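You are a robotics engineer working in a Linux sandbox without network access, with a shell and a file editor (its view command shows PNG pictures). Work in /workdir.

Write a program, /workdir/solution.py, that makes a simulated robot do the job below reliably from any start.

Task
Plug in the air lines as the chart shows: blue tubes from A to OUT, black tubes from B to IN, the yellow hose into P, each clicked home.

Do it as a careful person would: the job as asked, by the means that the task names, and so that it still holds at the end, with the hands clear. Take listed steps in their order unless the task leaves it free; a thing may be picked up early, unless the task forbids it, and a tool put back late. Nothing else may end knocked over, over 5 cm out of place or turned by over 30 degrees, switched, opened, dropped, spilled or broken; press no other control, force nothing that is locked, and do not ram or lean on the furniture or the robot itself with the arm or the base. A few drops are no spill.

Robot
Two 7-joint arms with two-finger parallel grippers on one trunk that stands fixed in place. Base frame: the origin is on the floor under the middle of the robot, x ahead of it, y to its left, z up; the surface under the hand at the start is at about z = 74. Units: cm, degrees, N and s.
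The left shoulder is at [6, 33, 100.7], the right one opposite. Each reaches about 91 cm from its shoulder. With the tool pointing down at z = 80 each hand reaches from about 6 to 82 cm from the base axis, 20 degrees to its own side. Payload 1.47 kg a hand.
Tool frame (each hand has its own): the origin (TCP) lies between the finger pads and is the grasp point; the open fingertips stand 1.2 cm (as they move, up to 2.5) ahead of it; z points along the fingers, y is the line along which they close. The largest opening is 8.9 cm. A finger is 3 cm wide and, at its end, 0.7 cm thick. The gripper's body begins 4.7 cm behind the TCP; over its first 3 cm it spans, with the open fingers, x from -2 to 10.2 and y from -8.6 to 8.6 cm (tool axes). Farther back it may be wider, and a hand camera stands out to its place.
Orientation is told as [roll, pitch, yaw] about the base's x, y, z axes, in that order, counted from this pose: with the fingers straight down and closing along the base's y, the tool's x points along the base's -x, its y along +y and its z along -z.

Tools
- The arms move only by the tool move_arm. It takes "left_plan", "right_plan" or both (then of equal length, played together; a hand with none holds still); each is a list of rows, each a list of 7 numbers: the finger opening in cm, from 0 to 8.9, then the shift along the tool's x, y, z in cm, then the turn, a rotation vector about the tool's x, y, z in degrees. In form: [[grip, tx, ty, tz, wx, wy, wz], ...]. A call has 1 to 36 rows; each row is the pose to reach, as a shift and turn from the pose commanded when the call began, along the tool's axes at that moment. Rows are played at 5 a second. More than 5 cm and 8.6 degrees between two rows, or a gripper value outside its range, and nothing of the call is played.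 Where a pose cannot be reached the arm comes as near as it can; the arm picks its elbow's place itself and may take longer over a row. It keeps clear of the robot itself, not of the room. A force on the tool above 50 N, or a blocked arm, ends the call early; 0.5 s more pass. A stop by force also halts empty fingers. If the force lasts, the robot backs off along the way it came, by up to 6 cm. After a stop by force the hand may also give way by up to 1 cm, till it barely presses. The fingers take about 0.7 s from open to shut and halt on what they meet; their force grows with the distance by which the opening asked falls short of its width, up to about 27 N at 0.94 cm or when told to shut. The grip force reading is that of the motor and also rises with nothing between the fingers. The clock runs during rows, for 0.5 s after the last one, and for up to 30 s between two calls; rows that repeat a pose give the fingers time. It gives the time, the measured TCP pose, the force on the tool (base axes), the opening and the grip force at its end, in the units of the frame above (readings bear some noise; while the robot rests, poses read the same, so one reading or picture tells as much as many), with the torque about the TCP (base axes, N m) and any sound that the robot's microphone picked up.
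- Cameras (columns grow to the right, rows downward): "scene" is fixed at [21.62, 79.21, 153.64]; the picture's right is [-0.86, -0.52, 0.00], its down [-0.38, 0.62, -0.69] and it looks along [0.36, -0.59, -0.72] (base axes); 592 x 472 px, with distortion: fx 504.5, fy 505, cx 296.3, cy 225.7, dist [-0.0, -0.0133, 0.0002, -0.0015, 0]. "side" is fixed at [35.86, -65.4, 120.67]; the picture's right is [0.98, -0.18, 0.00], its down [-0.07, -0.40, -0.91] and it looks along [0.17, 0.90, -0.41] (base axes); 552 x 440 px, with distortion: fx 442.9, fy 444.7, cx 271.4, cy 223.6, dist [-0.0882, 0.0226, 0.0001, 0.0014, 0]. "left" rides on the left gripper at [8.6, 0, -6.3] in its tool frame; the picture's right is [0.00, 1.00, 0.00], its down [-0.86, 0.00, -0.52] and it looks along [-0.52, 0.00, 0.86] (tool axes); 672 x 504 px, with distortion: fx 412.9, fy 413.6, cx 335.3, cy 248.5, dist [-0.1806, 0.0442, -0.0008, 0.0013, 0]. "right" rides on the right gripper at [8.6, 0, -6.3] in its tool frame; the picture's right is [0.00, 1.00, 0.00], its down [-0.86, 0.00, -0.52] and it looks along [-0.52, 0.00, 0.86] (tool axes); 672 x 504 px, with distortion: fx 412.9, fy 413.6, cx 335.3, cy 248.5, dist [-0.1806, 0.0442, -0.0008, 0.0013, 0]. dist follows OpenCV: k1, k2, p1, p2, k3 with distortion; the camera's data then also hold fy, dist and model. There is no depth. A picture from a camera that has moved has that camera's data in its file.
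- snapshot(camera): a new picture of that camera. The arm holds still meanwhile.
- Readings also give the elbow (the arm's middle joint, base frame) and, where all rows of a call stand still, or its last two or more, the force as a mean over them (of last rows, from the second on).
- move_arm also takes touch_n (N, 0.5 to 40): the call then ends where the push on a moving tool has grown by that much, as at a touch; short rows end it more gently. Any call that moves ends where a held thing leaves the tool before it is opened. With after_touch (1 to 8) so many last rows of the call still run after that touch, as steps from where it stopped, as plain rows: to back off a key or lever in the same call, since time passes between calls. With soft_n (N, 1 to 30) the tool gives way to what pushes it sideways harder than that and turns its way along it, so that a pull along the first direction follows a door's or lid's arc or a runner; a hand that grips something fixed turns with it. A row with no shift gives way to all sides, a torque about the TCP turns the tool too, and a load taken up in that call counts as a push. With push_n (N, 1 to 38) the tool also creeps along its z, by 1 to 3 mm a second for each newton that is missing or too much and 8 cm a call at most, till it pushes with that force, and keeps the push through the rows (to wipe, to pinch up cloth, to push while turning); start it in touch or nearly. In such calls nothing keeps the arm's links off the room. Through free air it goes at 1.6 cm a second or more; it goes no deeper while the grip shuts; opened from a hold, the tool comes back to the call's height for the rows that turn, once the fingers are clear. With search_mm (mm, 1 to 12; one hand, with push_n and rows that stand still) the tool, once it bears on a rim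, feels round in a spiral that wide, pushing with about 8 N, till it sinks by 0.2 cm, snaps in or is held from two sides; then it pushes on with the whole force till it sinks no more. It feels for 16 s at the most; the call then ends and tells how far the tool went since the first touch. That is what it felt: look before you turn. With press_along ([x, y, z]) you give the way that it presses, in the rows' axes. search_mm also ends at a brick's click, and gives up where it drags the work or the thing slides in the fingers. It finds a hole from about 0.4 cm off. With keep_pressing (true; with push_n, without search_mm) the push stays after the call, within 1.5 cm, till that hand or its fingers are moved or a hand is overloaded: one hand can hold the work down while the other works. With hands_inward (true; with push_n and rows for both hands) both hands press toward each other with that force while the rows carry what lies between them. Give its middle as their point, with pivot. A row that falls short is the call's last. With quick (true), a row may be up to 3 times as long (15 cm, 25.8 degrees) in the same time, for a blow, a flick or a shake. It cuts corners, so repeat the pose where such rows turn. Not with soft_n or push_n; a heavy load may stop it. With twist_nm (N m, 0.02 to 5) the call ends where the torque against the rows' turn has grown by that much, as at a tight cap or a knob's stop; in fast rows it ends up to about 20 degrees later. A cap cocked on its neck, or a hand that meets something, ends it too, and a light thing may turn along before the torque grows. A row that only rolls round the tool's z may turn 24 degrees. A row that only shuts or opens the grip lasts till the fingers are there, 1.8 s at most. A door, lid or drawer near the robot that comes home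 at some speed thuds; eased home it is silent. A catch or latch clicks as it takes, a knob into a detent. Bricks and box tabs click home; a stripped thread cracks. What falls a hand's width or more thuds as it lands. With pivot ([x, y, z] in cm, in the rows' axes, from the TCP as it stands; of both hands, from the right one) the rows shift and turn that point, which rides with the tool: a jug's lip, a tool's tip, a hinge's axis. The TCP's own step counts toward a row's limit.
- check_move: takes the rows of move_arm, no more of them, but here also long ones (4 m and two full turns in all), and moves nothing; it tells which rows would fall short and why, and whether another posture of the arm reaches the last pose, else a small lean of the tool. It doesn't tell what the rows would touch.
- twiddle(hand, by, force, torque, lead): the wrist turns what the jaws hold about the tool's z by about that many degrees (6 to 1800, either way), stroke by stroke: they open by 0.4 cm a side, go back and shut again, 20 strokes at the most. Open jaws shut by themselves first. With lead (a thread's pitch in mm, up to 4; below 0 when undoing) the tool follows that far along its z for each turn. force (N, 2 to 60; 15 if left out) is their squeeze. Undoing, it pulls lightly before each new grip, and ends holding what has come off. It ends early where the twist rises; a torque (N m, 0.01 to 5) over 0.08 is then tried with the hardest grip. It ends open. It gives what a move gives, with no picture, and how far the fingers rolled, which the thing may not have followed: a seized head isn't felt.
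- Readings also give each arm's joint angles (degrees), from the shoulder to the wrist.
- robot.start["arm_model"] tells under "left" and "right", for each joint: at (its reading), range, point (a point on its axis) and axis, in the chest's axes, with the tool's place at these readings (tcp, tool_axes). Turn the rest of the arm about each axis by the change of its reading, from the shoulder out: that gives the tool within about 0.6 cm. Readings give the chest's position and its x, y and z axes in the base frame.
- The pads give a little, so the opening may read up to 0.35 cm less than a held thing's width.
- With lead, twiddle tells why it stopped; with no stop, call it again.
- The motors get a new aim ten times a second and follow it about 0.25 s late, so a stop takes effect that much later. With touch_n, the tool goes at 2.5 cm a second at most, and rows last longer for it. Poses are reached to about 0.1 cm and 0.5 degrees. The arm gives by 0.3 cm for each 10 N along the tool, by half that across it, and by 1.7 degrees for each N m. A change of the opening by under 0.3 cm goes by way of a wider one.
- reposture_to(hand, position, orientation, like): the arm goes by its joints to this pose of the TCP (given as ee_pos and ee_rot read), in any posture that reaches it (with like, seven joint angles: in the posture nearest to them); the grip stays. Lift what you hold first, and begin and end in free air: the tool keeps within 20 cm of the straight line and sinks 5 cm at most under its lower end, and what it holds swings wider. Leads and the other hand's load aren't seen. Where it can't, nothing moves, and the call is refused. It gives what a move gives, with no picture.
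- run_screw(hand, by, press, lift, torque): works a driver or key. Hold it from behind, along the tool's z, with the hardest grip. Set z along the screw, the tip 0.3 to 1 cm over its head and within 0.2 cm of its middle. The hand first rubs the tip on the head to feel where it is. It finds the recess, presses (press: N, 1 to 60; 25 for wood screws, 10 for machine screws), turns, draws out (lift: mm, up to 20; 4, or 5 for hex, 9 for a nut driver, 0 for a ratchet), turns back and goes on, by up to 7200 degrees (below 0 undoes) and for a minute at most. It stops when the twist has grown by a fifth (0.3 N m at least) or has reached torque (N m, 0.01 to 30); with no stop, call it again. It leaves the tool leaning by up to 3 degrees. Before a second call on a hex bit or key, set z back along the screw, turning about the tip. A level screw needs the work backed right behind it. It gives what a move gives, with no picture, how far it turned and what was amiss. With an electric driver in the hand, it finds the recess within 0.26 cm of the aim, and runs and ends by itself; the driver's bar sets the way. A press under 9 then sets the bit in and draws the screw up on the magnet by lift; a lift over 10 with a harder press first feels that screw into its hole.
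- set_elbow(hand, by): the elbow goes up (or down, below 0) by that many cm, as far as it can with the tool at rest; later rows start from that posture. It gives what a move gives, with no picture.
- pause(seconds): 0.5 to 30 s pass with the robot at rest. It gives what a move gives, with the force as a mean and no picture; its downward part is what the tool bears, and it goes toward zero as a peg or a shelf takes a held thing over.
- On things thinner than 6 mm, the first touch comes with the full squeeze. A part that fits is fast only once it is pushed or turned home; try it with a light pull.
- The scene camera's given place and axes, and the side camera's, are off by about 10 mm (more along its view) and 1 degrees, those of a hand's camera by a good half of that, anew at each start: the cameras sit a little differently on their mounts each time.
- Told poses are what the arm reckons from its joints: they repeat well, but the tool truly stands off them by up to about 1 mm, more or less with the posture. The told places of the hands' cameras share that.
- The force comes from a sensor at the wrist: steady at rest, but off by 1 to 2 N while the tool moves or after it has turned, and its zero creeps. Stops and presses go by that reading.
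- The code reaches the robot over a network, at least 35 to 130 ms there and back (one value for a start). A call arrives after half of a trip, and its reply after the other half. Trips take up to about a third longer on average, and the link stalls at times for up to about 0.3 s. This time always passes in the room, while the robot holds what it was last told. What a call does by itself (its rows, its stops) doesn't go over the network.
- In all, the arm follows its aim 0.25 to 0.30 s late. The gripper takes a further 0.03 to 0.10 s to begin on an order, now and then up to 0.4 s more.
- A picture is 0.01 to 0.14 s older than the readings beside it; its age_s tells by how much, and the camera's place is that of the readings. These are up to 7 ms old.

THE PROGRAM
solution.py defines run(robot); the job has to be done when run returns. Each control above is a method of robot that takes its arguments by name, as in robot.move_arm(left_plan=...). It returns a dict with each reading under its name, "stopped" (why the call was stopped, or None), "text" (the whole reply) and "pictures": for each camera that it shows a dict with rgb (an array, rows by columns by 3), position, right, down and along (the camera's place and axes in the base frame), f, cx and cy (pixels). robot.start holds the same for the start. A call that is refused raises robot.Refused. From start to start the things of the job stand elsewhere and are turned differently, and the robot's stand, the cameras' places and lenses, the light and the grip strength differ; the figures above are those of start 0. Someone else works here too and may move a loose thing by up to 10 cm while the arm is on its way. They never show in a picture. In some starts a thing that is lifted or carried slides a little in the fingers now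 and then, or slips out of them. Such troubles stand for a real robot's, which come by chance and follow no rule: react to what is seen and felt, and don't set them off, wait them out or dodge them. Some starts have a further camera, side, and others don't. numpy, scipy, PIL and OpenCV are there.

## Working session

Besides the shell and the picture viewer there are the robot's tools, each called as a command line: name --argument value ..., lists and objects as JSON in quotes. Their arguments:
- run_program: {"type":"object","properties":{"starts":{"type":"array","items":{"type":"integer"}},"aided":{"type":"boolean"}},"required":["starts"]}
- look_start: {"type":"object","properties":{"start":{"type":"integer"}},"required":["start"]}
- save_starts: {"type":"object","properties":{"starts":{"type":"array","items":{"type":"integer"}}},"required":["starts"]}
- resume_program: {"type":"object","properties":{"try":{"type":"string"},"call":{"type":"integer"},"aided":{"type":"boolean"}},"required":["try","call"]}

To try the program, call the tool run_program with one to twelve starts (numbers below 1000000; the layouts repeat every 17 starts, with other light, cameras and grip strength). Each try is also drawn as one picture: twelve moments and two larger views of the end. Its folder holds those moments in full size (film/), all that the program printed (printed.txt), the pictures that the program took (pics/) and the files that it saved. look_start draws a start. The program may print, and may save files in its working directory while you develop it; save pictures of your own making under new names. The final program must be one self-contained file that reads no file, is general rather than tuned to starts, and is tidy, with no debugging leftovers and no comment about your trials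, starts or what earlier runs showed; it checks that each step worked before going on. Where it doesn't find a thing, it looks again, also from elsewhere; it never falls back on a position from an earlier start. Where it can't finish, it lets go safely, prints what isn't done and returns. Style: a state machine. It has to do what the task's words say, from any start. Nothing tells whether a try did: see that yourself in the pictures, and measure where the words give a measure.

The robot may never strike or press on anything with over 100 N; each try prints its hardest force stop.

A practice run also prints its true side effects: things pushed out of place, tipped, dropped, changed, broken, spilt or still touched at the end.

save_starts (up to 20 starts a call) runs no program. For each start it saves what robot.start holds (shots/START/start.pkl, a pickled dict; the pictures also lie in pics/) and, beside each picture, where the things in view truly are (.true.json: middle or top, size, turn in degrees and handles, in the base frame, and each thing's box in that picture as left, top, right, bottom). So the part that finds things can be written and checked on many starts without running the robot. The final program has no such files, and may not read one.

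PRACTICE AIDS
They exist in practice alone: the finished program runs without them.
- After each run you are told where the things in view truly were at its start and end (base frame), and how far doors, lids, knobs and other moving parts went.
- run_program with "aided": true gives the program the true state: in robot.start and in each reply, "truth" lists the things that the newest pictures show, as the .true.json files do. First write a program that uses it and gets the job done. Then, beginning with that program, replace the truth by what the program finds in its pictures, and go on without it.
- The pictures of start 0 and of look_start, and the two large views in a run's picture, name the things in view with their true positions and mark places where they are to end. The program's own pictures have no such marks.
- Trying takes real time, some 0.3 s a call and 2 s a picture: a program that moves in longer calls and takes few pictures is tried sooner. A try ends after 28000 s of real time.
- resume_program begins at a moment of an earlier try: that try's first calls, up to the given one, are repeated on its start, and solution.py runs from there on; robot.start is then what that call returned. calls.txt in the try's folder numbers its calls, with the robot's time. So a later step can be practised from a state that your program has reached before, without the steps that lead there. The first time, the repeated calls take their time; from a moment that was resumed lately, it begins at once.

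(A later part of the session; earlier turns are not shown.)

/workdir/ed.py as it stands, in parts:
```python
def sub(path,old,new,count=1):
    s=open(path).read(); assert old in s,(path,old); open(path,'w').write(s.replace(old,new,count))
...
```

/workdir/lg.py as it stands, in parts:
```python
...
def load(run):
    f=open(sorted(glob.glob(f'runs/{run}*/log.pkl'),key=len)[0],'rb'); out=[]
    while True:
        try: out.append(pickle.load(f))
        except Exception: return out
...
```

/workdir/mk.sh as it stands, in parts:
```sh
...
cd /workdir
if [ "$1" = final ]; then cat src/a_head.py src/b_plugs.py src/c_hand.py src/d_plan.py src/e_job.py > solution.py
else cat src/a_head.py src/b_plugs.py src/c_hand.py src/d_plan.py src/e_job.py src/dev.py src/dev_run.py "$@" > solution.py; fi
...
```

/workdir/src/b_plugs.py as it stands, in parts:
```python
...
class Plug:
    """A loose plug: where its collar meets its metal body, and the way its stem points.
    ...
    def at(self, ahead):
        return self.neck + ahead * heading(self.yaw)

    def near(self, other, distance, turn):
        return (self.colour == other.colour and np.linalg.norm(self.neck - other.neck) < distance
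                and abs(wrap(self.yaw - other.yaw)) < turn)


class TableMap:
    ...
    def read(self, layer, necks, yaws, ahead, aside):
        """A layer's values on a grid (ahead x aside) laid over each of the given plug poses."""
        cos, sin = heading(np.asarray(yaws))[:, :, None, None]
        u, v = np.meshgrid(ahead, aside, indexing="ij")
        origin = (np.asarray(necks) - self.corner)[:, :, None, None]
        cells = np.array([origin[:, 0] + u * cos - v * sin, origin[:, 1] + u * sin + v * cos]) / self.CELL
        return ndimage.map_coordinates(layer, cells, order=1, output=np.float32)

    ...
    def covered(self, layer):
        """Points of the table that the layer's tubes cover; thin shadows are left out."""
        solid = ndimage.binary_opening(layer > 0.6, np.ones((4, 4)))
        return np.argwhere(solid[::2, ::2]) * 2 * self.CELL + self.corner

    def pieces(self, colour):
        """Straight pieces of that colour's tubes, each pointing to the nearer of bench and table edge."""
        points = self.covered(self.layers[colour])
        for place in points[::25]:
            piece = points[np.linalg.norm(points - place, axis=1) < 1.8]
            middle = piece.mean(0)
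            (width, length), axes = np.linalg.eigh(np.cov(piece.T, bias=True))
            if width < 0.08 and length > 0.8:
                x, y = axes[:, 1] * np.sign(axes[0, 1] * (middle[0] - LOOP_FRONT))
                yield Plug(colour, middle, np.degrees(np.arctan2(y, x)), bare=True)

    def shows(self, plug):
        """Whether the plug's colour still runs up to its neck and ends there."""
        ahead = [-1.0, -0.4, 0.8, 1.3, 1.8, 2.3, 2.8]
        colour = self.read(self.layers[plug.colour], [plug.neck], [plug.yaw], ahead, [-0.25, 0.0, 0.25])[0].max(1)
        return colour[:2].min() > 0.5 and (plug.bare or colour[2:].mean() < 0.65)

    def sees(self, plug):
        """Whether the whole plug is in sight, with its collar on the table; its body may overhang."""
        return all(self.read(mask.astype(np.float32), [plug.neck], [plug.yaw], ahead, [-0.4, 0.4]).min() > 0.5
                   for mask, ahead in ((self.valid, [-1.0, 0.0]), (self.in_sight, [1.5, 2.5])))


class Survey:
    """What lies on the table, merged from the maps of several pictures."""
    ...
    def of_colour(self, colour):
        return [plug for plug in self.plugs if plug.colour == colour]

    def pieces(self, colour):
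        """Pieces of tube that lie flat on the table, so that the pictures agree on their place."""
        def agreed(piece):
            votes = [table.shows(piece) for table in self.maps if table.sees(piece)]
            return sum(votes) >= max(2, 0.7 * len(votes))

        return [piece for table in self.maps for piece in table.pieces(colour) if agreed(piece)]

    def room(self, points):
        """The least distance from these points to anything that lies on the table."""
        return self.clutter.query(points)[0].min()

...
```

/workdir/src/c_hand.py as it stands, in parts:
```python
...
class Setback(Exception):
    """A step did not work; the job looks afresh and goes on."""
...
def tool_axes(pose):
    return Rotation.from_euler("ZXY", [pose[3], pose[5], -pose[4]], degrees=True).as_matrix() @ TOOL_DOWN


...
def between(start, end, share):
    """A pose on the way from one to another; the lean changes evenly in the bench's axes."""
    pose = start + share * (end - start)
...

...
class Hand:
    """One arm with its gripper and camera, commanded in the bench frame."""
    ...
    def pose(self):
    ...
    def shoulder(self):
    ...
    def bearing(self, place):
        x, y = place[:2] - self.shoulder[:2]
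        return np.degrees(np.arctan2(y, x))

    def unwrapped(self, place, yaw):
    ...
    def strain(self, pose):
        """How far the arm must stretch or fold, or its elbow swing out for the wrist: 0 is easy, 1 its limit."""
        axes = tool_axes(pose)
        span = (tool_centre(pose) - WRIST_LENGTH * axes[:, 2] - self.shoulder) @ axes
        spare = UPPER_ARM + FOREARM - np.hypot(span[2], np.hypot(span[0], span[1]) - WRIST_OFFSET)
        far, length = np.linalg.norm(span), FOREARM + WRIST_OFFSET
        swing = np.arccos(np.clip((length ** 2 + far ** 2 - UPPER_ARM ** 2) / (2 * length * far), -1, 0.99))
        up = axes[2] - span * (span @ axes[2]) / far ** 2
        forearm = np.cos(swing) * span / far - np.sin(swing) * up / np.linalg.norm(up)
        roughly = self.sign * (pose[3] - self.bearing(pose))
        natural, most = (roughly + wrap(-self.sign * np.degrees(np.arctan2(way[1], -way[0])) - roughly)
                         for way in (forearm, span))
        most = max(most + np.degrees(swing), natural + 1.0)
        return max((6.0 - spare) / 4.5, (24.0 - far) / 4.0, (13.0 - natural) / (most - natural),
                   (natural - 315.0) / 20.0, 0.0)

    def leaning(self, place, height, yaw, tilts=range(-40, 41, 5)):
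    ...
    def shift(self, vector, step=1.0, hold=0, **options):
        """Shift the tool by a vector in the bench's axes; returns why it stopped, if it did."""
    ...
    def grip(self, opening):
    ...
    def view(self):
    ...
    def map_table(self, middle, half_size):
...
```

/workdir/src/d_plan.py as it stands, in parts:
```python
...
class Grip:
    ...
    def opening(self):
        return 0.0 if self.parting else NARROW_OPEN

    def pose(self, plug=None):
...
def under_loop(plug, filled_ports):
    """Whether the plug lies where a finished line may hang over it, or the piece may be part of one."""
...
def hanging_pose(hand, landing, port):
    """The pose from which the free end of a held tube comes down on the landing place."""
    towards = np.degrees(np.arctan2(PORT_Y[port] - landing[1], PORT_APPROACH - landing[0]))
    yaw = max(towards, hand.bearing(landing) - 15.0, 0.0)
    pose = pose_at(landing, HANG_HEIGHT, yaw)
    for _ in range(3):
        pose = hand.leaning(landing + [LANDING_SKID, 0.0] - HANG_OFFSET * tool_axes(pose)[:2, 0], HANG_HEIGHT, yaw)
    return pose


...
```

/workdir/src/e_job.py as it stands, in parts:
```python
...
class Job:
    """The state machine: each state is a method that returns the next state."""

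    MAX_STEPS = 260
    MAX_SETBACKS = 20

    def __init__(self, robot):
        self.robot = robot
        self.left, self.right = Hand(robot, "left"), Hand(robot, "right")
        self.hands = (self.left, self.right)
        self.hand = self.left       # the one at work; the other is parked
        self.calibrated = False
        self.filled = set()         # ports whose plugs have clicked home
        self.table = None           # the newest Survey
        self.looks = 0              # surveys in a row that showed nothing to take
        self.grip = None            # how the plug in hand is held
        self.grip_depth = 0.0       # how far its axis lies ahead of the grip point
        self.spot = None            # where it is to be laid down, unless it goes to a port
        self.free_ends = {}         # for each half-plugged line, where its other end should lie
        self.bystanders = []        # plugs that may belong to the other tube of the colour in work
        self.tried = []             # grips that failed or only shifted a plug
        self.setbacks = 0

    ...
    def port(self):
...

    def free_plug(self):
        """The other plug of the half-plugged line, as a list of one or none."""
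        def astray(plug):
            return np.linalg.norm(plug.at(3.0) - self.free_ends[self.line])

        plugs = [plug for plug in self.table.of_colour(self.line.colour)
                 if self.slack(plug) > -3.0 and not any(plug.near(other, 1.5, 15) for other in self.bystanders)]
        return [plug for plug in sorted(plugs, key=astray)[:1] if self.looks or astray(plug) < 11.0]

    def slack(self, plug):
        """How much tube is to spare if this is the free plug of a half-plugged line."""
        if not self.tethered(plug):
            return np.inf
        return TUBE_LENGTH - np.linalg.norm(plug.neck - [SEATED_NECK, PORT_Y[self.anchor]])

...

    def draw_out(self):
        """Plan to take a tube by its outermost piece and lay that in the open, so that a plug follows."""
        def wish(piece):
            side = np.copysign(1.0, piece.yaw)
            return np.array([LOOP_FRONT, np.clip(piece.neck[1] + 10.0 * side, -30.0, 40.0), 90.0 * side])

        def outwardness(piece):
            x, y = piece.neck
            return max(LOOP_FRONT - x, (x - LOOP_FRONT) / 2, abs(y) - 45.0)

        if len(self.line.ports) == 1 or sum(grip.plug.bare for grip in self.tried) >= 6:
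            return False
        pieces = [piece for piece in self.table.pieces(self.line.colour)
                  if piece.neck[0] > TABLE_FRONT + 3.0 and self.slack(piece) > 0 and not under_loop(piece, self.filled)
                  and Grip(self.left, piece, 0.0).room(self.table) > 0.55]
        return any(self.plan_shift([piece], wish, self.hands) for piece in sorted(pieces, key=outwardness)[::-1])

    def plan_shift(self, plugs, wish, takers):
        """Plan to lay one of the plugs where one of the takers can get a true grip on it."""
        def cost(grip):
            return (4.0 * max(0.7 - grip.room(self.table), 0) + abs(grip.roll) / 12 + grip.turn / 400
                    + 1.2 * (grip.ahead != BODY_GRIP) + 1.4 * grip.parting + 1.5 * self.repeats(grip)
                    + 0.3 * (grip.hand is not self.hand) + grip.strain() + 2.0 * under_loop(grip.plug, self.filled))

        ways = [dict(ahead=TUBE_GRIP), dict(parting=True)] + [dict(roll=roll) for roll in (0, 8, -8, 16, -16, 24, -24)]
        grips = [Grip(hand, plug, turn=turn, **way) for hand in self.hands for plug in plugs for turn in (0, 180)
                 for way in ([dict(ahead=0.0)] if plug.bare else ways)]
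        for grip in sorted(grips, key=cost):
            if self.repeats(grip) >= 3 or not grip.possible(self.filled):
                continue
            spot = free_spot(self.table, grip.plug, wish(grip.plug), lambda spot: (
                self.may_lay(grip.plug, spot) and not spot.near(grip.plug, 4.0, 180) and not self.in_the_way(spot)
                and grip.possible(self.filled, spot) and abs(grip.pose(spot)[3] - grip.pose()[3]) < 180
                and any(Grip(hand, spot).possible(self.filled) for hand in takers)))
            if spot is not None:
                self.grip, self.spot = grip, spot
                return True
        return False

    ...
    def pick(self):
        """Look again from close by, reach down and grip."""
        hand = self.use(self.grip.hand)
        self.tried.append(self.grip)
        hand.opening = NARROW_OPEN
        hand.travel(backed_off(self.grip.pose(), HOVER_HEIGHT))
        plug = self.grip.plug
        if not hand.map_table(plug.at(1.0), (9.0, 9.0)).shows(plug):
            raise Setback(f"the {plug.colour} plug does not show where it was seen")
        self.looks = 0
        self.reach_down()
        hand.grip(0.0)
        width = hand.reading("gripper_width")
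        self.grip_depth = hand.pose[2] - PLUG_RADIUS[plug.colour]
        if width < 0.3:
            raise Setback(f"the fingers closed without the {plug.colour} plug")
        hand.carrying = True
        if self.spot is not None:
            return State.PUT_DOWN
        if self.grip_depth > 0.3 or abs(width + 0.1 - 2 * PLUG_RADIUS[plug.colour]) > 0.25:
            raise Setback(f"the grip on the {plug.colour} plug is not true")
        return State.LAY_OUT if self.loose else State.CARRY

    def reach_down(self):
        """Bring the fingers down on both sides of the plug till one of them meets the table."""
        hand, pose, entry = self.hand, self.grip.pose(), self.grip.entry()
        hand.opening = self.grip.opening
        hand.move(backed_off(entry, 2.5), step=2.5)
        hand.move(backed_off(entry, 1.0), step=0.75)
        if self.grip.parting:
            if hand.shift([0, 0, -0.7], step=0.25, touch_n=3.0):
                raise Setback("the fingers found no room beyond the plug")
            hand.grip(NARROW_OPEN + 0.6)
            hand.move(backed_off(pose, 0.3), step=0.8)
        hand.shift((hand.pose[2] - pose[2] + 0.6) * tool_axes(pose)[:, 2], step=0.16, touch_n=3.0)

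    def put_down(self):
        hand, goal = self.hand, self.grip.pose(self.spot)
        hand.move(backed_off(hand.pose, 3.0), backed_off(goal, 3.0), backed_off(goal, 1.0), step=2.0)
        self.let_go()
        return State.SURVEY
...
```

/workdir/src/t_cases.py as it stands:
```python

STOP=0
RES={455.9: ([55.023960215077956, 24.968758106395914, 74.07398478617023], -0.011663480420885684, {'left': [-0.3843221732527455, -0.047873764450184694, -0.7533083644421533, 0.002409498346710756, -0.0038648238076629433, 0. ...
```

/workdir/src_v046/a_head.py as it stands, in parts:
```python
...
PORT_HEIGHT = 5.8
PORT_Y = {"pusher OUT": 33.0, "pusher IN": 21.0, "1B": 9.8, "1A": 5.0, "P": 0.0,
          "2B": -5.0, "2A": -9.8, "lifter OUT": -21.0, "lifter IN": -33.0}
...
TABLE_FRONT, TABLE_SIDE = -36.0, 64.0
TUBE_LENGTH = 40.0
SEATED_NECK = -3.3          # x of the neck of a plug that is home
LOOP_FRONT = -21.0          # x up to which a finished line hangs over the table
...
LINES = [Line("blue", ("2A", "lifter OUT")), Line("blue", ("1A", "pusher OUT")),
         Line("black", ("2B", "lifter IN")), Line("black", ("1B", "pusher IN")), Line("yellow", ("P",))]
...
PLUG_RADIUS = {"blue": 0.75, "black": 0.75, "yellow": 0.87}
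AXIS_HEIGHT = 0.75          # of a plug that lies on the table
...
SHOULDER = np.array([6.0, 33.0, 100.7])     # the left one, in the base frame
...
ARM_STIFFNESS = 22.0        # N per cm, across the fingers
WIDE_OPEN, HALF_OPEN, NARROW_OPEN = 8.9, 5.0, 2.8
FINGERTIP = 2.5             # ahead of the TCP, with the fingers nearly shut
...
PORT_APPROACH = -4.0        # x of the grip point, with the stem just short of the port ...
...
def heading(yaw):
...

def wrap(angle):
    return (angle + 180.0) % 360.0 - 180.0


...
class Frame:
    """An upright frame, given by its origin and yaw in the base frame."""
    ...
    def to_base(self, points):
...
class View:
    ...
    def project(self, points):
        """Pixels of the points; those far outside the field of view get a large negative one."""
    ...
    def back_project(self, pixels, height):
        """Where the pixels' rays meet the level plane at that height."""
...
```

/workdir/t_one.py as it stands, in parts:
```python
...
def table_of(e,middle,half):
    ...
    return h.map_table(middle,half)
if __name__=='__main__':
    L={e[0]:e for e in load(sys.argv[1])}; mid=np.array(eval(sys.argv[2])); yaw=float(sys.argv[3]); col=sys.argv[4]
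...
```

```bash
cd /workdir && for s in 0 14; do echo "=== $s"; python3 sh.py 056_start$s | sed -n '/SPOILED/,$p' | cut -c1-300 | head -16; done
```

```text
=== 0
grip SPOILED 2A
== LAY_OUT  # 74 landing [-21.5 -40.1]
== INSERT  # 79 == SURVEY  # 86 seen [('blue', [-22.9, -39.8], -80, 0.69)]
== CHOOSE  # 89 grip right ('blue', [-22.9, -39.8], -80, 0.69) 1.05 0.0 0.0  room 0.74 strain 0.0 -> lifter OUT depth -0.03
== PICK  # 89 grip right ('blue', [-22.9, -39.8], -80, 0.69) 1.05 0.0 0.0  room 0.74 strain 0.0 -> lifter OUT depth -0.05
== SURVEY  # 98 seen []
== CHOOSE  # 100 == SURVEY  # 100 seen [('black', [-4.0, -2.4], -84, 0.88), ('black', [-9.3, -2.6], -94, 0.86), ('blue', [-30.7, 32.2], 100, 0.81), ('black', [-12.9, 41.0], 105, 0.76), ('black', [-6.3, 41.9], 90, 0.74), ('yellow', [-27.4, -25.8], 64, 0.74), ('blue', [-22.0, -11.3], -80, 0.64)]
== CHOOSE  # 117 == SURVEY  # 117 seen [('black', [-4.0, -2.5], -84, 0.87), ('black', [-9.3, -2.8], -96, 0.81), ('black', [-6.6, 41.8], 90, 0.76), ('yellow', [-27.4, -25.7], 66, 0.75), ('black', [-13.1, 41.1], 104, 0.73), ('blue', [-30.7, 32.1], 100, 0.72), ('blue', [-22.3, -11.3], -82, 0.66)]
== CHOOSE  # 137 grip left ('blue', [-29.0, 17.8], 113, 0.0) 0.0 0 0.0  room 0.95 strain 0.0 -> ('blue', [-19.5, 23.5], 90, 0.0) depth -0.05
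== PICK  # 137 grip left ('blue', [-29.0, 17.8], 113, 0.0) 0.0 0 0.0  room 0.95 strain 0.0 -> ('blue', [-19.5, 23.5], 90, 0.0) depth -0.02
== PUT_DOWN  # 143 == SURVEY  # 147 seen [('black', [-6.8, 41.9], 90, 0.77), ('black', [-13.3, 41.0], 104, 0.74), ('blue', [-26.5, 36.4], 116, 0.7)]
== CHOOSE  # 151 == SURVEY  # 151 seen [('black', [-3.8, -2.4], -84, 0.86), ('black', [-9.3, -2.5], -96, 0.82), ('blue', [-20.3, -6.9], -94, 0.79), ('black', [-6.3, 41.9], 90, 0.76), ('black', [-12.9, 41.1], 106, 0.76), ('blue', [-26.2, 36.3], 116, 0.76), ('yellow', [-27.4, -25.7], 68, 0.76)]
== CHOOSE  # 168 grip left ('blue', [-20.3, -6.9], -94, 0.79) -2.4 0 0.0  room 0.63 strain 0.0 -> ('blue', [-24.8, -5.4], -94, 0.79) depth -0.02
== PICK  # 168 grip left ('blue', [-20.3, -6.9], -94, 0.79) -2.4 0 0.0  room 0.63 strain 0.0 -> ('blue', [-24.8, -5.4], -94, 0.79) depth -0.04
== PUT_DOWN  # 175 == SURVEY  # 179 seen [('black', [-9.4, -2.4], -94, 0.89), ('black', [-3.9, -2.3], -84, 0.84), ('blue', [-25.0, -5.3], -99, 0.77), ('yellow', [-27.4, -25.8], 62, 0.36)]
== CHOOSE  # 185 grip right ('blue', [-25.0, -5.3], -99, 0.77) 1.05 0.0 0.0  room 1.14 strain 0.0 -> lifter OUT depth -0.04
=== 14
grip SPOILED 2B
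== LAY_OUT  # 166 landing [-18.8 -36.7]
== INSERT  # 171 == SURVEY  # 178 seen [('yellow', [-25.7, -26.9], 66, 0.77), ('black', [-20.5, -34.6], -72, 0.75)]
== CHOOSE  # 182 grip right ('black', [-20.5, -34.6], -72, 0.75) 1.05 0.0 0.0  room 1.15 strain 0.0 -> lifter IN depth 0.02
== PICK  # 182 grip right ('black', [-20.5, -34.6], -72, 0.75) 1.05 0.0 0.0  room 1.15 strain 0.0 -> lifter IN depth 0.01
== SURVEY  # 191 seen [('yellow', [-25.7, -26.9], 66, 0.77)]
== CHOOSE  # 193 == SURVEY  # 193 seen [('yellow', [-25.7, -26.8], 66, 0.78), ('black', [-3.2, 20.8], 94, 0.68), ('black', [-37.4, -9.6], -162, 0.25)]
== CHOOSE  # 212 grip right ('black', [-37.4, -9.6], -162, 0.25) 1.05 0.0 0.0  room 1.15 strain 0.0 -> lifter IN depth 0.01
== PICK  # 212 !! Setback('the grip on the black plug is not true')
== RECOVER  # 220 == INSPECT  # 227 == SURVEY  # 232 seen [('yellow', [-25.7, -26.9], 66, 0.78), ('black', [-3.2, 20.6], 92, 0.75)]
== CHOOSE  # 253 grip left ('black', [-3.2, 20.6], 92, 0.75) 1.05 0 -16  room 1.1 strain 0.0 -> ('black', [-8.1, 20.6], 92, 0.75) depth -0.03
== PICK  # 253 grip left ('black', [-3.2, 20.6], 92, 0.75) 1.05 0 -16  room 1.1 strain 0.0 -> ('black', [-8.1, 20.6], 92, 0.75) depth 0.51
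== PUT_DOWN  # 259 == SURVEY  # 263 seen [('black', [-8.0, 20.9], 92, 0.77)]
== CHOOSE  # 267 grip left ('black', [-8.0, 20.9], 92, 0.77) 1.05 0.0 0.0  room 1.15 strain 0.0 -> lifter IN depth 0.51
== PICK  # 267 grip left ('black', [-8.0, 20.9], 92, 0.77) 1.05 0.0 0.0  room 1.15 strain 0.0 -> lifter IN depth -0.0
== CARRY  # 274 == INSERT  # 276 == SURVEY  # 283 seen [('black', [-23.8, -2.1], 111, 0.78), ('yellow', [-25.7, -26.8], 68, 0.76)]
```

```bash
cd /workdir && cat > roll.py <<'E'
import glob,re,sys
for run in [r for p in sys.argv[1:] for r in sorted(glob.glob('runs/'+p))]:
    try: L=open(run+'/dev.txt').read().split('\n')
    except Exception: continue
    st=None; cur=None; n=0
    for l in L:
        m=re.match(r'\s+#(\d+) ',l)
        if m: n=int(m.group(1))
        if l.startswith('=='):
            st=l.split()[1]
            if cur and st in('SURVEY','RECOVER'): print(cur[0],int(run.split('start')[1])%17,run[5:],cur[1],cur[2]); cur=None
        if l.startswith('grip') and st=='CHOOSE':
            m=re.search(r"\) (\S+) (\S+) (\S+) ",l)
            if m and abs(float(m.group(3)))>=16: cur=[abs(float(m.group(3))),f'#{n} '+l[5:].split(' room')[0],'']
        if cur and l.startswith('grip') and st=='PICK': cur[2]+=' depth'+l.split('depth')[1]
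        if cur and l.startswith('!!'): cur[2]+=l
E
python3 roll.py '02[3-5]*' '038*' '04[3-6]*' '056*' | sort -n -s -k1,1 -k2,2 | cut -c1-190; python3 sh.py 056_start9 279 282 -m | cut -c1-260; python3 sh.py 056_start9 308 311 -m | cut -c1-260
```

```text
16.0 3 023_start3 #45 left ('black', [-5.0, 36.6], 94, 0.72) 1.05 0 -16  depth 0.47
16.0 3 043_start122 #46 left ('black', [-5.0, 36.5], 94, 0.73) 1.05 0 -16   depth 0.45
16.0 3 045_start139 #44 left ('black', [-5.0, 36.7], 94, 0.78) 1.05 0 -16   depth 0.49
16.0 3 046_start156 #44 left ('black', [-5.0, 36.5], 94, 0.75) 1.05 0 -16   depth 0.41
16.0 4 043_start123 #132 left ('blue', [-3.3, 36.4], 70, 0.82) 1.05 0 -16   depth 0.5
16.0 4 046_start157 #131 left ('blue', [-3.2, 36.5], 70, 0.75) 1.05 0 -16   depth 0.34
16.0 5 043_start124 #112 left ('blue', [-3.6, 29.4], 90, 0.82) 1.05 0 -16   depth 0.51
16.0 5 045_start141 #112 left ('blue', [-3.4, 29.7], 90, 0.86) 1.05 0 -16   depth 0.47
16.0 6 025_start40 #126 left ('blue', [-1.0, -16.0], -84, 0.87) 1.05 0 16  depth 0.28
16.0 6 043_start125 #161 left ('blue', [-1.4, -16.2], -84, 0.95) 1.05 0 16   depth 0.42
16.0 6 046_start159 #128 left ('blue', [-1.0, -16.1], -84, 0.82) 1.05 0 16   depth 0.42
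16.0 8 024_start25 #135 left ('blue', [-1.3, 39.0], 90, 0.72) 1.05 180 16  depth 0.43
16.0 8 025_start42 #123 left ('blue', [-1.3, 39.0], 90, 0.79) 1.05 180 16  depth 0.44
16.0 8 038_start76 #124 left ('blue', [-1.3, 39.1], 90, 0.77) 1.05 180 16  depth 0.52
16.0 8 043_start127 #126 left ('blue', [-1.3, 39.0], 90, 0.73) 1.05 180 16   depth 0.35
16.0 9 038_start77 #93 left ('black', [-2.9, 28.7], 88, 0.66) 1.05 0 -16  depth 0.45
16.0 9 045_start145 #140 left ('black', [-2.7, 28.4], 86, 0.78) 1.05 0 -16   depth 0.43
16.0 9 056_start9 #142 left ('black', [-2.9, 28.5], 86, 0.8) 1.05 0 -16   depth 0.42
16.0 9 056_start9 #308 right ('black', [-37.4, 13.7], 168, 0.71) 1.05 0 -16  !! Setback('the right arm fell short')
16.0 10 045_start146 #116 left ('blue', [-4.9, 23.4], 86, 0.63) 1.05 0 -16   depth 0.36
16.0 13 025_start30 #235 left ('black', [-10.1, 38.2], 46, 0.81) 1.05 0 -16  depth 0.41
16.0 14 044_start133 #65 left ('black', [-3.3, 20.6], 94, 0.7) 1.05 0 -16   depth 0.43
16.0 14 046_start150 #88 left ('black', [-3.5, 20.1], 92, 0.69) 1.05 0 -16   depth 0.64
16.0 14 056_start14 #253 left ('black', [-3.2, 20.6], 92, 0.75) 1.05 0 -16   depth 0.51
24.0 0 056_start0 #1127 left ('blue', [-1.7, 11.3], 16, 0.75) 1.05 0 -24   depth 0.67
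24.0 6 043_start125 #128 right ('blue', [-0.9, -16.1], -84, 0.9) 1.05 0 24   depth 0.75!! Setback('the right hand lost its hold')
24.0 6 056_start6 #128 right ('blue', [-1.0, -15.9], -86, 0.84) 1.05 0 24  !! Setback('the fingers closed without the blue plug')
24.0 6 056_start6 #159 right ('blue', [-0.1, -15.9], -87, 0.86) 1.05 0 24   depth 0.76!! Setback('the right hand lost its hold')
24.0 6 056_start6 #190 right ('blue', [-0.1, -15.8], -87, 0.86) 1.05 0 24  !! Setback('the fingers closed without the blue plug')
24.0 9 044_start128 #142 left ('black', [-2.4, 28.4], 84, 0.82) 1.05 0 -24   depth 0.69
24.0 12 024_start12 #134 left ('blue', [-1.5, 31.2], 62, 0.79) 1.05 0 -24  depth 0.63
24.0 12 024_start46 #139 left ('blue', [-1.8, 30.2], 64, 0.82) 1.05 0 -24  depth 0.67
24.0 14 056_start14 #1242 right ('black', [-4.6, 0.5], -58, 0.85) 1.05 0 24   depth 0.93!! Setback('the right hand lost its hold')
seen [('yellow', [-27.2, -27.2], 66, 0.74), ('black', [-37.4, 13.6], 170, 0.7)]
== CHOOSE  # 279
grip right ('black', [-37.4, 13.6], 170, 0.7) 1.05 0 -8  room 1.15 strain 0.53 -> ('black', [-29.9, 4.6], 170, 0.7) depth -0.05
== PICK  # 279
  #280 t=568.7 l n=15 [30.03, 62.09, 104.77] [0.1, 0.0, 70.0] F [-0.1, 0.1, -0.2] w 8.87 0.1 q [-12, -24, -31, 123, -12, 78, -149]
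  #281 t=569.9 l n=0 [30.03, 62.09, 104.76] [0.2, 0.0, 70.0] F [0.0, 0.1, -0.3] w 8.87 0.1 q [-33, -21, -15, 124, -5, 76, -155]
  #282 t=576.5 r n=28 [19.89, 21.55, 94.55] [-6.2, 2.1, -172.3] F [-0.2, 0.2, 0.1] w 2.89 0.1 q [32, 20, 49, 104, -18, 57, 80]  {'right hand out of reach, approached as far as the arm can': 'row 24 (row 24: the arm would meet the 
!! Setback('the right arm fell short')
== RECOVER  # 282
seen [('yellow', [-27.3, -27.2], 68, 0.71), ('black', [-37.4, 13.7], 168, 0.71)]
== CHOOSE  # 308
grip right ('black', [-37.4, 13.7], 168, 0.71) 1.05 0 -16  room 1.15 strain 0.0 -> ('black', [-31.2, 16.4], 168, 0.71) depth -0.05
== PICK  # 308
  #309 t=631.3 l n=15 [29.92, 62.02, 104.54] [0.1, 0.5, 70.2] F [0.6, 0.1, -0.3] w 8.87 0.0 q [-12, -24, -32, 123, -12, 78, -149]
  #310 t=632.5 l n=0 [29.88, 61.98, 104.52] [0.1, 0.5, 70.1] F [0.3, 0.0, -0.6] w 8.87 0.0 q [-33, -20, -14, 124, -5, 77, -156]
  #311 t=639.3 r n=27 [19.13, 21.56, 94.0] [-13.0, 3.8, -176.5] F [0.0, 0.1, 0.2] w 2.75 0.1 q [23, 17, 58, 113, -21, 45, 87]  {'right hand out of reach, approached as far as the arm can': 'row 23 (row 23: the arm would meet the o
!! Setback('the right arm fell short')
== RECOVER  # 311
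```

```bash
cd /workdir && python3 - <<'E'
from ed import sub,between
sub('src/a_head.py','''def wrap(angle):''','''def direction(vector):
    return np.degrees(np.arctan2(vector[1], vector[0]))


def wrap(angle):''')
sub('src/a_head.py','''WIDE_OPEN, HALF_OPEN, NARROW_OPEN = 8.9, 5.0, 2.8''','''WIDE_OPEN, HALF_OPEN, NARROW_OPEN, AJAR = 8.9, 5.0, 2.8, 1.8''')
sub('src/c_hand.py','''        x, y = place[:2] - self.shoulder[:2]
        return np.degrees(np.arctan2(y, x))
''','''        return direction(place[:2] - self.shoulder[:2])
''')
sub('src/c_hand.py','''        return max((6.0 - spare) / 4.5, (24.0 - far) / 4.0, (13.0 - natural) / (most - natural),
                   (natural - 315.0) / 20.0, 0.0)
''','''        other_arm = np.linalg.norm((self.frame.to_base(pose[:3]) - SHOULDER * [1, -self.sign, 1])[:2])
        return max((6.0 - spare) / 4.5, (24.0 - far) / 4.0, (28.0 - other_arm) / 4.0,
                   (13.0 - natural) / (most - natural), (natural - 315.0) / 20.0, 0.0)
''')
sub('src/d_plan.py','''np.degrees(np.arctan2(PORT_Y[port] - landing[1], PORT_APPROACH - landing[0]))''','''direction([PORT_APPROACH, PORT_Y[port]] - landing)''')
sub('src/d_plan.py','''        return 0.0 if self.parting else NARROW_OPEN
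''','''        return 0.0 if self.parting else AJAR if self.plug.bare else NARROW_OPEN
''')
between('src/b_plugs.py','''    def pieces(self, colour):
        """Straight''','''    def shows(''','''    def pieces(self, colour):
        """Straight pieces of that colour's tubes, each pointing to the left."""
        points = self.covered(self.layers[colour])
        for place in points[::15]:
            piece = points[np.linalg.norm(points - place, axis=1) < 1.8]
            (width, length), axes = np.linalg.eigh(np.cov(piece.T, bias=True))
            if width < 0.08 and length > 0.8:
                yield Plug(colour, piece.mean(0), direction(axes[:, 1]) % 180.0, bare=True)

    def follow(self, colour, port):
        """Points along the tube that comes out of that port, as far as it shows."""
        pixels = self.view.project([[SEATED_NECK - out, PORT_Y[port], PORT_HEIGHT] for out in (0.0, 3.0)])
        neck, place = self.view.back_project(pixels, AXIS_HEIGHT)[:, :2]
        yaw, turns = direction(place - neck), np.arange(-30.0, 31.0, 5.0)
        for _ in range(int(1.3 * TUBE_LENGTH)):
            rays = self.read(self.layers[colour], [place] * len(turns), yaw + turns,
                             np.arange(0.5, 3.1, 0.5), [-0.2, 0.0, 0.2]).mean((1, 2))
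            if rays.max() < 0.15:
                break
            yaw += turns[(rays - 0.003 * np.abs(turns)).argmax()]
            place = place + heading(yaw)
            yield place

''')
sub('src/b_plugs.py','''    def room(self, points):''','''    def joined(self, plugs, colour, port):
        """Those of the plugs that lie on the tube that comes out of that port."""
        course = [place for table in self.maps for place in table.follow(colour, port)]
        return [plug for plug in plugs if any(np.linalg.norm(place - plug.at(-1.0)) < 1.2 for place in course)]

    def room(self, points):''')
E
./mk.sh final; cat > t_follow.py <<'E'
import sys,glob,re,ast,numpy as np,cv2
from lg import load
from mont import mont
from t_one import *
from multiprocessing import Pool
def job(run):
    try: L={e[0]:e for e in load(run[5:])}
    except Exception: return []
    out=[]; n=0; st=None
    for l in open(run+'/dev.txt'):
        m=re.match(r'\s+#(\d+) ',l)
        if m: n=int(m.group(1))
        if l.startswith('== SURVEY'): n0=n; filled=set(ast.literal_eval(l[l.index('['):]))
        if l.startswith('seen'):
            ns=[k for k in L if n0<k<=n]
            line=next((q for q in LINES if not filled.issuperset(q.ports)),None)
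            anchor=next((p for p in line.ports if p in filled),None)
            if not anchor or len(ns)<4 or n>330: continue
            maps=[]
            for k in ns:
                e=L[k]; mm=e[3]; h=Hand(R,e[1]); h.frame=Frame(mm['origin'],mm['yaw']); h.reply=e[2]; p=h.pose
                eye=p[:2]-8.6*heading(p[3]); maps.append(table_of(e,(-16.5,eye[1]+15*heading(p[3])[1]),(23.5,40.)))
            S=[Plug(c,np.array(p)-1.95*heading(y),y,s) for c,p,y,s in ast.literal_eval(l[5:]) if c==line.colour]
            T=[np.array(list(t.follow(line.colour,anchor))).reshape(-1,2) for t in maps]
            hits=[[int(len(t) and np.linalg.norm(t-p.at(-1.0),axis=1).min()<1.2) for t in T] for p in S]
            out.append(f"{run[5:]} #{n} {anchor} len {[len(t) for t in T]} "+' '.join(f"{p.at(1.95).round(0)}:{''.join(map(str,h))}" for p,h in zip(S,hits)))
    return out
if __name__=='__main__':
    with Pool(4) as P:
        for o in P.imap(job,[r for p in sys.argv[1:] for r in sorted(glob.glob('runs/'+p))]):
            for l in o: print(l)
E
nproc; time python3 t_follow.py '04[3-6]*' '056*' '055*' '039*' '04[0-2]*' | cut -c1-170
```

```text
2
043_start119 #145 1A len [0, 23, 41, 0] [-20.  34.]:0010
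043_start120 #162 1A len [0, 26, 41, 0] [-23.  33.]:0010
043_start121 #146 1A len [0, 23, 41, 0] [-24.  35.]:0010
043_start122 #138 1A len [0, 24, 41, 0] [-22.  33.]:0010
043_start123 #177 1A len [0, 26, 41, 0] [-24.  31.]:0010
043_start123 #278 1B len [0, 19, 41, 0, 0, 41, 24] [-25.  38.]:0010010
043_start124 #156 1A len [0, 25, 41, 0] [-15.  32.]:0010
043_start125 #209 1A len [0, 24, 41, 0] [-23.  35.]:0010
043_start125 #227 1A len [0, 24, 41, 0] [-23.  35.]:0010
043_start126 #135 1A len [0, 29, 41, 0] [-25.  28.]:0010
043_start127 #171 1A len [0, 25, 41, 0] [-21.  33.]:0010
043_start127 #201 1A len [0, 25, 41, 0, 0, 40, 31] [-21.  33.]:0010010
043_start127 #219 1A len [0, 24, 41, 0] [-27.  33.]:0010
044_start128 #142 1A len [0, 25, 41, 0] [-21.  33.]:0010
044_start128 #162 1A len [0, 24, 41, 0] [-21.  33.]:0010
044_start129 #157 1A len [0, 28, 41, 0] [-25.  32.]:0010
044_start130 #152 1A len [0, 20, 41, 0] [-24.  32.]:0010
044_start131 #155 1A len [0, 22, 41, 0] [-27.  34.]:0010
044_start131 #174 1A len [0, 22, 41, 0] [-27.  34.]:0010
044_start132 #152 1A len [0, 21, 41, 0] [-20.  34.]:0010
044_start132 #254 1B len [0, 16, 41, 0, 0, 40, 25] 
044_start132 #269 1B len [0, 0, 41, 0, 0, 40, 20] [-24.  39.]:0010010
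044_start133 #154 1A len [0, 22, 41, 0] [-18.  35.]:0010
044_start134 #171 1A len [0, 24, 41, 0] [-15.  32.]:0010
044_start135 #150 1A len [0, 26, 41, 0] [-25.  32.]:0010
045_start136 #142 1A len [0, 25, 41, 0] [-23.  34.]:0010
045_start137 #159 1A len [0, 26, 41, 0] [-22.  33.]:0010
045_start138 #146 1A len [0, 24, 41, 0] [-25.  34.]:0010
045_start139 #135 1A len [0, 21, 41, 0] [-20.  37.]:0010
045_start140 #183 1A len [0, 25, 41, 0] [-22.  32.]:0010
045_start140 #201 1A len [0, 25, 41, 0] [-31.  32.]:0010
045_start141 #156 1A len [0, 23, 41, 0] [-16.  36.]:0010
045_start142 #154 1A len [0, 21, 41, 0] [-13.  36.]:0010
045_start143 #136 1A len [0, 27, 41, 0] [-25.  31.]:0010
045_start144 #168 1A len [0, 26, 41, 0] [-24.  32.]:0010
045_start145 #140 1A len [0, 24, 41, 0] [-23.  33.]:0010
045_start145 #160 1A len [0, 24, 41, 0] [-23.  33.]:0010
045_start146 #161 1A len [0, 24, 41, 0] [-24.  32.]:0010
045_start147 #152 1A len [0, 20, 41, 0] [-25.  32.]:0010
046_start148 #154 1A len [0, 23, 41, 0] [-28.  34.]:0010
046_start148 #172 1A len [0, 23, 41, 0] [-28.  34.]:0010
046_start149 #142 1A len [0, 22, 41, 0] [-21.  33.]:0010
046_start150 #176 1A len [0, 27, 41, 0] [-17.  32.]:0010
046_start151 #179 1A len [0, 23, 41, 0] [-12.  34.]:0010
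046_start151 #199 1A len [0, 24, 41, 0] [-17.  35.]:0010
046_start152 #152 1A len [0, 24, 41, 0] [-24.  33.]:0010
046_start153 #138 1A len [0, 23, 41, 0] [-23.  34.]:0010
046_start154 #162 1A len [0, 26, 41, 0] [-27.  32.]:0010
046_start155 #148 1A len [0, 24, 41, 0] [-28.  33.]:0010
046_start156 #130 1A len [0, 23, 41, 0] [-23.  34.]:0010
046_start157 #176 1A len [0, 26, 41, 0] [-22.  31.]:0010
046_start157 #194 1A len [0, 25, 41, 0] [-30.  31.]:0010
046_start158 #156 1A len [0, 21, 41, 0] [-16.  38.]:0010
046_start159 #175 1A len [0, 24, 41, 0] [-25.  34.]:0010
046_start159 #193 1A len [0, 24, 41, 0] [-25.  34.]:0010
056_start0 #117 2A len [0, 33, 34, 0, 0, 0, 32] [-31.  32.]:0000000 [-22. -11.]:0000000
056_start0 #137 2A len [0, 34, 34, 0, 0, 29, 33] [-31.  32.]:0000000 [-22. -11.]:0000000
056_start0 #168 2A len [0, 33, 34, 0, 0, 0, 32] [-20.  -7.]:0000000 [-26.  36.]:0000000
056_start13 #141 1A len [0, 19, 41, 0] [-27.  33.]:0010
056_start13 #158 1A len [0, 30, 33, 0] 
056_start13 #174 1A len [0, 30, 33, 0, 0, 30, 29] 
056_start13 #190 1A len [0, 6, 34, 0, 0, 30, 32] [-37.   8.]:0010011
056_start13 #227 1A len [35, 24, 34, 0, 0, 31, 31] 
056_start13 #242 1A len [35, 5, 34, 0, 0, 31, 31] 
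056_start13 #256 1A len [35, 0, 35, 0, 0, 30, 31] 
056_start13 #285 1A len [35, 0, 35, 0, 0, 30, 32] 
056_start13 #315 1A len [35, 0, 35, 0, 0, 30, 29] 
056_start14 #138 1A len [0, 27, 41, 0] [-18.  33.]:0010
056_start14 #212 2B len [0, 34, 34, 0, 0, 26, 33] [-3. 21.]:0000000 [-37. -10.]:0110001
056_start14 #253 2B len [40, 40, 39, 0, 0, 25, 37] [-3. 21.]:0000000
056_start5 #156 1A len [0, 25, 41, 0] [-15.  33.]:0010
056_start5 #175 1A len [0, 34, 33, 0] 
056_start5 #193 1A len [0, 34, 33, 0, 0, 30, 29] 
056_start5 #211 1A len [0, 32, 35, 0, 0, 30, 31] [-0. -5.]:0000000
056_start5 #230 1A len [11, 29, 41, 0] [-28.  30.]:0010
056_start5 #247 1A len [11, 29, 41, 0, 0, 38, 34] [-28.  30.]:0010010
056_start9 #142 1A len [0, 22, 41, 0] [-20.  34.]:0010
056_start9 #162 1A len [0, 22, 41, 0] [-20.  34.]:0010
056_start9 #279 1B len [0, 29, 33, 0, 0, 30, 30] [-37.  14.]:0010011
056_start9 #308 1B len [0, 30, 33, 0, 0, 30, 30] [-37.  14.]:0010011
041_start74 #115 1A len [0, 24, 40, 0] [-21.  33.]:0010
042_start71 #9 1A len [0, 25, 41, 0] [-36.  30.]:0010
042_start71 #24 1A len [0, 25, 41, 0, 0, 39, 31] [-36.  29.]:0010010
real	0m42.436s
user	1m4.378s
sys	0m16.500s
```

```bash
cd /workdir && python3 - <<'E'
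from ed import sub,between
between('src/e_job.py','''    def free_plug(self):''','''    def slack(''','''    def free_plug(self):
        """The other plug of the half-plugged line, if its tube leads to it or it lies where it was laid."""
        def astray(plug):
            return np.linalg.norm(plug.at(3.0) - self.free_ends[self.line])

        plugs = sorted((plug for plug in self.table.of_colour(self.line.colour) if self.slack(plug) > -3.0), key=astray)
        laid = [plug for plug in plugs
                if astray(plug) < 11.0 and not any(plug.near(other, 1.5, 15) for other in self.bystanders)]
        return (self.table.joined(plugs, self.line.colour, self.anchor) or laid)[:1]

''')
between('src/e_job.py','''    def draw_out(self):''','''    def plan_shift(''','''    def draw_out(self):
        """Plan to take the tube itself and draw it along the open table, so that a plug comes clear."""
        colour, ports = self.line
        alike = self.filled & {port for line in LINES if line.colour == colour for port in line.ports}
        pieces = [piece for piece in self.table.pieces(colour)
                  if piece.neck[0] > TABLE_FRONT + 2.0 and not under_loop(piece, alike)]
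        if self.anchor:
            pieces = self.table.joined(pieces, colour, self.anchor)
        if not pieces or len(ports) == 1 or sum(grip.plug.bare for grip in self.tried) >= self.MAX_DRAWS:
            return False
        root = [SEATED_NECK, PORT_Y[self.anchor]] if self.anchor else np.mean([piece.neck for piece in pieces], 0)

        def outward(piece):
            return replace(piece, yaw=piece.yaw - 180.0 * ((piece.neck - root) @ heading(piece.yaw) < 0))

        def wish(piece):
            side = np.copysign(1.0, (PORT_Y[self.port] if self.anchor else piece.neck[1]) - root[1])
            return np.array([LOOP_FRONT, np.clip(piece.neck[1] + 12.0 * side, -30.0, 40.0), 90.0 * side])

        return self.plan_shift([outward(piece) for piece in pieces], wish, self.hands)

''')
sub('src/e_job.py','''    MAX_SETBACKS = 20
''','''    MAX_SETBACKS = 20
    MAX_DRAWS = 6
''')
sub('src/e_job.py','''            return (4.0 * max(0.7 - grip.room(self.table), 0) + abs(grip.roll) / 12 + grip.turn / 400
''','''            return (4.0 * max(0.7 - grip.room(self.table), 0) + abs(grip.roll) / 12 + grip.turn / 400
                    + grip.plug.bare * grip.plug.neck[0] / 6
''')
between('src/e_job.py','''        plug = self.grip.plug
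        if not hand.map_table''','''        self.looks = 0
        self.reach_down()''','''        plug = self.grip.plug
        table = hand.map_table(plug.at(1.0), (9.0, 9.0))
        if plug.bare:
            plug = table.centred(plug)
            self.grip = replace(self.grip, plug=plug)
        if not table.shows(plug):
            raise Setback(f"the {plug.colour} plug does not show where it was seen")
''')
sub('src/e_job.py','''        hand.shift((hand.pose[2] - pose[2] + 0.6) * tool_axes(pose)[:, 2], step=0.16, touch_n=3.0)
''','''        hand.shift((hand.pose[2] - pose[2] + 0.6) * tool_axes(pose)[:, 2], step=0.16, touch_n=3.0)
        if self.grip.roll:
            # The lower of two leaning fingers rises as it closes, so it is set down once more.
            hand.grip(2 * PLUG_RADIUS[self.grip.plug.colour] + 0.3)
            hand.shift(0.6 * tool_axes(pose)[:, 2], step=0.1, touch_n=3.0)
''')
sub('src/b_plugs.py','''    def follow(self, colour, port):''','''    def centred(self, piece):
        """That piece, moved onto the tube that runs close by."""
        necks = [other.neck for other in self.pieces(piece.colour) if np.linalg.norm(other.neck - piece.neck) < 1.5]
        return replace(piece, neck=np.mean(necks, 0)) if necks else piece

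    def follow(self, colour, port):''')
E
./mk.sh final; python3 t_piece.py 056_start6 233 248 "2A,lifter OUT"; cp view/a.png view/b.png; python3 t_piece.py 046_start154 246 261 "2A,lifter OUT,1A,pusher OUT,2B,lifter IN";  python3 t_piece.py 056_start13 242 256 "2A,lifter OUT,1A"; python3 t_piece.py 056_start0 117 137 "2A"; python3 t_piece.py 056_start14 232 253 "2A,lifter OUT,1A,pusher OUT,2B"; python3 t_piece.py 056_start9 337 354 "2A,lifter OUT,1A,pusher OUT,2B,lifter IN,1B"
```

```text
True 0.7 s
left Plug(colour='blue', neck=array([-11.276     ,  18.56742881]), yaw=np.float64(117.22398303056227), score=0.0, bare=True) 0 Plug(colour='blue', neck=array([-21.        ,  30.56742881]), yaw=np.float64(90.0), score=0.0, bare=True) 0.0
True 0.4 s
left Plug(colour='black', neck=array([-28.3625    ,   5.74031438]), yaw=np.float64(153.7544810083303), score=0.0, bare=True) 0 Plug(colour='black', neck=array([-21.        ,  17.74031438]), yaw=np.float64(90.0), score=0.0, bare=True) 0.8008676302905169
True 0.8 s
left Plug(colour='blue', neck=array([-25.2      ,   9.2600563]), yaw=np.float64(-173.78893559551634), score=0.0, bare=True) 0 Plug(colour='blue', neck=array([-21.       ,  18.2600563]), yaw=np.float64(90.0), score=0.0, bare=True) 0.0
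True 0.8 s
left Plug(colour='blue', neck=array([-33.8       , -13.19272472]), yaw=np.float64(-168.39316743068605), score=0.0, bare=True) 0 Plug(colour='blue', neck=array([-21.        , -25.19272472]), yaw=np.float64(-90.0), score=0.0, bare=True) 0.0
True 1.2 s
left Plug(colour='black', neck=array([-33.548     , -21.63893744]), yaw=np.float64(-135.0), score=0.0, bare=True) 0 Plug(colour='black', neck=array([-18. , -25.5]), yaw=np.float64(-90.0), score=0.0, bare=True) 0.0
True 0.6 s
left Plug(colour='black', neck=array([-27.20377358,  10.55504406]), yaw=np.float64(171.83979870343114), score=0.0, bare=True) 0 Plug(colour='black', neck=array([-21.        ,  22.55504406]), yaw=np.float64(90.0), score=0.0, bare=True) 0.5306613443793182
```

View /workdir/view/b.png

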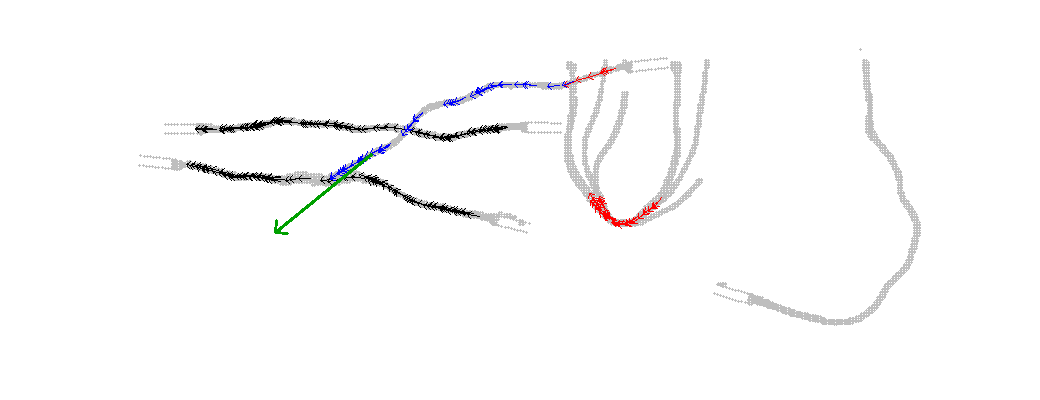

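```bash
cd /workdir && python3 mkres.py 1 056_start6:120 056_start6:206 043_start125:120 && ./mk.sh src/t_cases.py src/t_res.py
```

```text
056_start6:120 249.5 ['2A', 'lifter OUT'] [-20.0, -37.5] right
056_start6:206 430.2 ['2A', 'lifter OUT'] [-20.0, -37.5] left
043_start125:120 247.6 ['2A', 'lifter OUT'] [-20.0, -37.5] right
```

resume_program --try "056_start6" --call 206

```text
start 6: the program ran to its end; ended at 863 s after 207 calls; force stops 0; side effects: none; picture: runs/057_start6/film.png
truly, at the start (base frame, cm): blue air tube middle [43.6, 25.7, 74.4]; blue air plug middle [39.3, 3.7, 74.7], turned 171.0 degrees; blue air plug middle [48.9, 47.4, 74.7], turned -13.0 degrees; black air tube middle [43.9, 11.7, 74.4]; black air plug middle [39.9, -10.3, 74.7], turned 171.0 degrees; black air plug middle [46.8, 33.9, 74.7], turned -4.0 degrees; blue air tube middle [59.4, 15.5, 74.4]; blue air plug middle [64.0, -6.1, 74.7], turned -175.0 degrees; blue air plug middle [49.7, 35.3, 74.7], turned 33.0 degrees; black air tube middle [56.8, 18.2, 74.6]; black air plug middle [57.0, -4.1, 74.7], turned -175.0 degrees; black air plug middle [57.8, 40.5, 74.7], turned -3.0 degrees; yellow air hose middle [51.9, -24.2, 74.8]; yellow air plug middle [62.3, -13.8, 74.8], turned -91.0 degrees
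truly, at the end (base frame, cm): blue air tube middle [52.4, -4.4, 77.5]; blue air plug middle [63.8, -11.0, 79.8], turned -90.0 degrees; blue air plug middle [63.8, 0.2, 79.8], turned -90.0 degrees; black air tube middle [42.6, 42.8, 74.4]; black air plug middle [41.6, 20.9, 74.7], turned -171.0 degrees; black air plug middle [51.3, 62.6, 74.7], turned -39.0 degrees; blue air tube middle [49.2, 25.8, 76.2]; blue air plug middle [63.8, 15.0, 79.8], turned -90.0 degrees; blue air plug middle [47.8, 45.9, 74.7], turned -21.0 degrees; black air tube middle [43.5, 36.7, 74.5]; black air plug middle [43.9, 14.5, 74.7], turned 9.0 degrees; black air plug middle [49.1, 57.8, 74.9], turned 152.0 degrees; yellow air hose middle [45.3, -33.1, 74.8]; yellow air plug middle [36.2, -16.8, 74.8], turned -16.0 degrees
put_down: the right hand lost its hold
put_down: the right hand lost its hold
put_down: the right hand lost its hold
Not plugged in: pusher OUT, pusher IN, 1B, P, 2B, lifter IN.
```

resume_program --try "056_start6" --call 120

```text
start 6: the program ran to its end; ended at 395 s after 58 calls; force stops 0; side effects: none; picture: runs/058_start6/film.png
truly, at the start (base frame, cm): blue air tube middle [43.6, 25.7, 74.4]; blue air plug middle [39.3, 3.7, 74.7], turned 171.0 degrees; blue air plug middle [48.9, 47.4, 74.7], turned -13.0 degrees; black air tube middle [43.9, 11.7, 74.4]; black air plug middle [39.9, -10.3, 74.7], turned 171.0 degrees; black air plug middle [46.8, 33.9, 74.7], turned -4.0 degrees; blue air tube middle [59.4, 15.5, 74.4]; blue air plug middle [64.0, -6.1, 74.7], turned -175.0 degrees; blue air plug middle [49.7, 35.3, 74.7], turned 33.0 degrees; black air tube middle [56.8, 18.2, 74.6]; black air plug middle [57.0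, -4.1, 74.7], turned -175.0 degrees; black air plug middle [57.8, 40.5, 74.7], turned -3.0 degrees; yellow air hose middle [51.9, -24.2, 74.8]; yellow air plug middle [62.3, -13.8, 74.8], turned -91.0 degrees
truly, at the end (base frame, cm): blue air tube middle [52.4, -4.3, 77.7]; blue air plug middle [63.8, -11.0, 79.8], turned -90.0 degrees; blue air plug middle [63.8, 0.2, 79.8], turned -91.0 degrees; black air tube middle [49.9, 32.8, 74.4]; black air plug middle [45.0, 11.0, 74.7], turned 166.0 degrees; black air plug middle [52.8, 55.0, 74.7], turned -4.0 degrees; blue air tube middle [46.9, 24.8, 75.9]; blue air plug middle [63.9, 15.0, 79.8], turned -90.0 degrees; blue air plug middle [39.2, 44.2, 74.7], turned 0.0 degrees; black air tube middle [52.8, 10.1, 74.4]; black air plug middle [51.9, -12.2, 74.7], turned 178.0 degrees; black air plug middle [54.5, 32.4, 74.7], turned -6.0 degrees; yellow air hose middle [45.3, -33.1, 74.8]; yellow air plug middle [36.2, -16.8, 74.8], turned -16.0 degrees
Not plugged in: pusher OUT, pusher IN, 1B, P, 2B, lifter IN.
```

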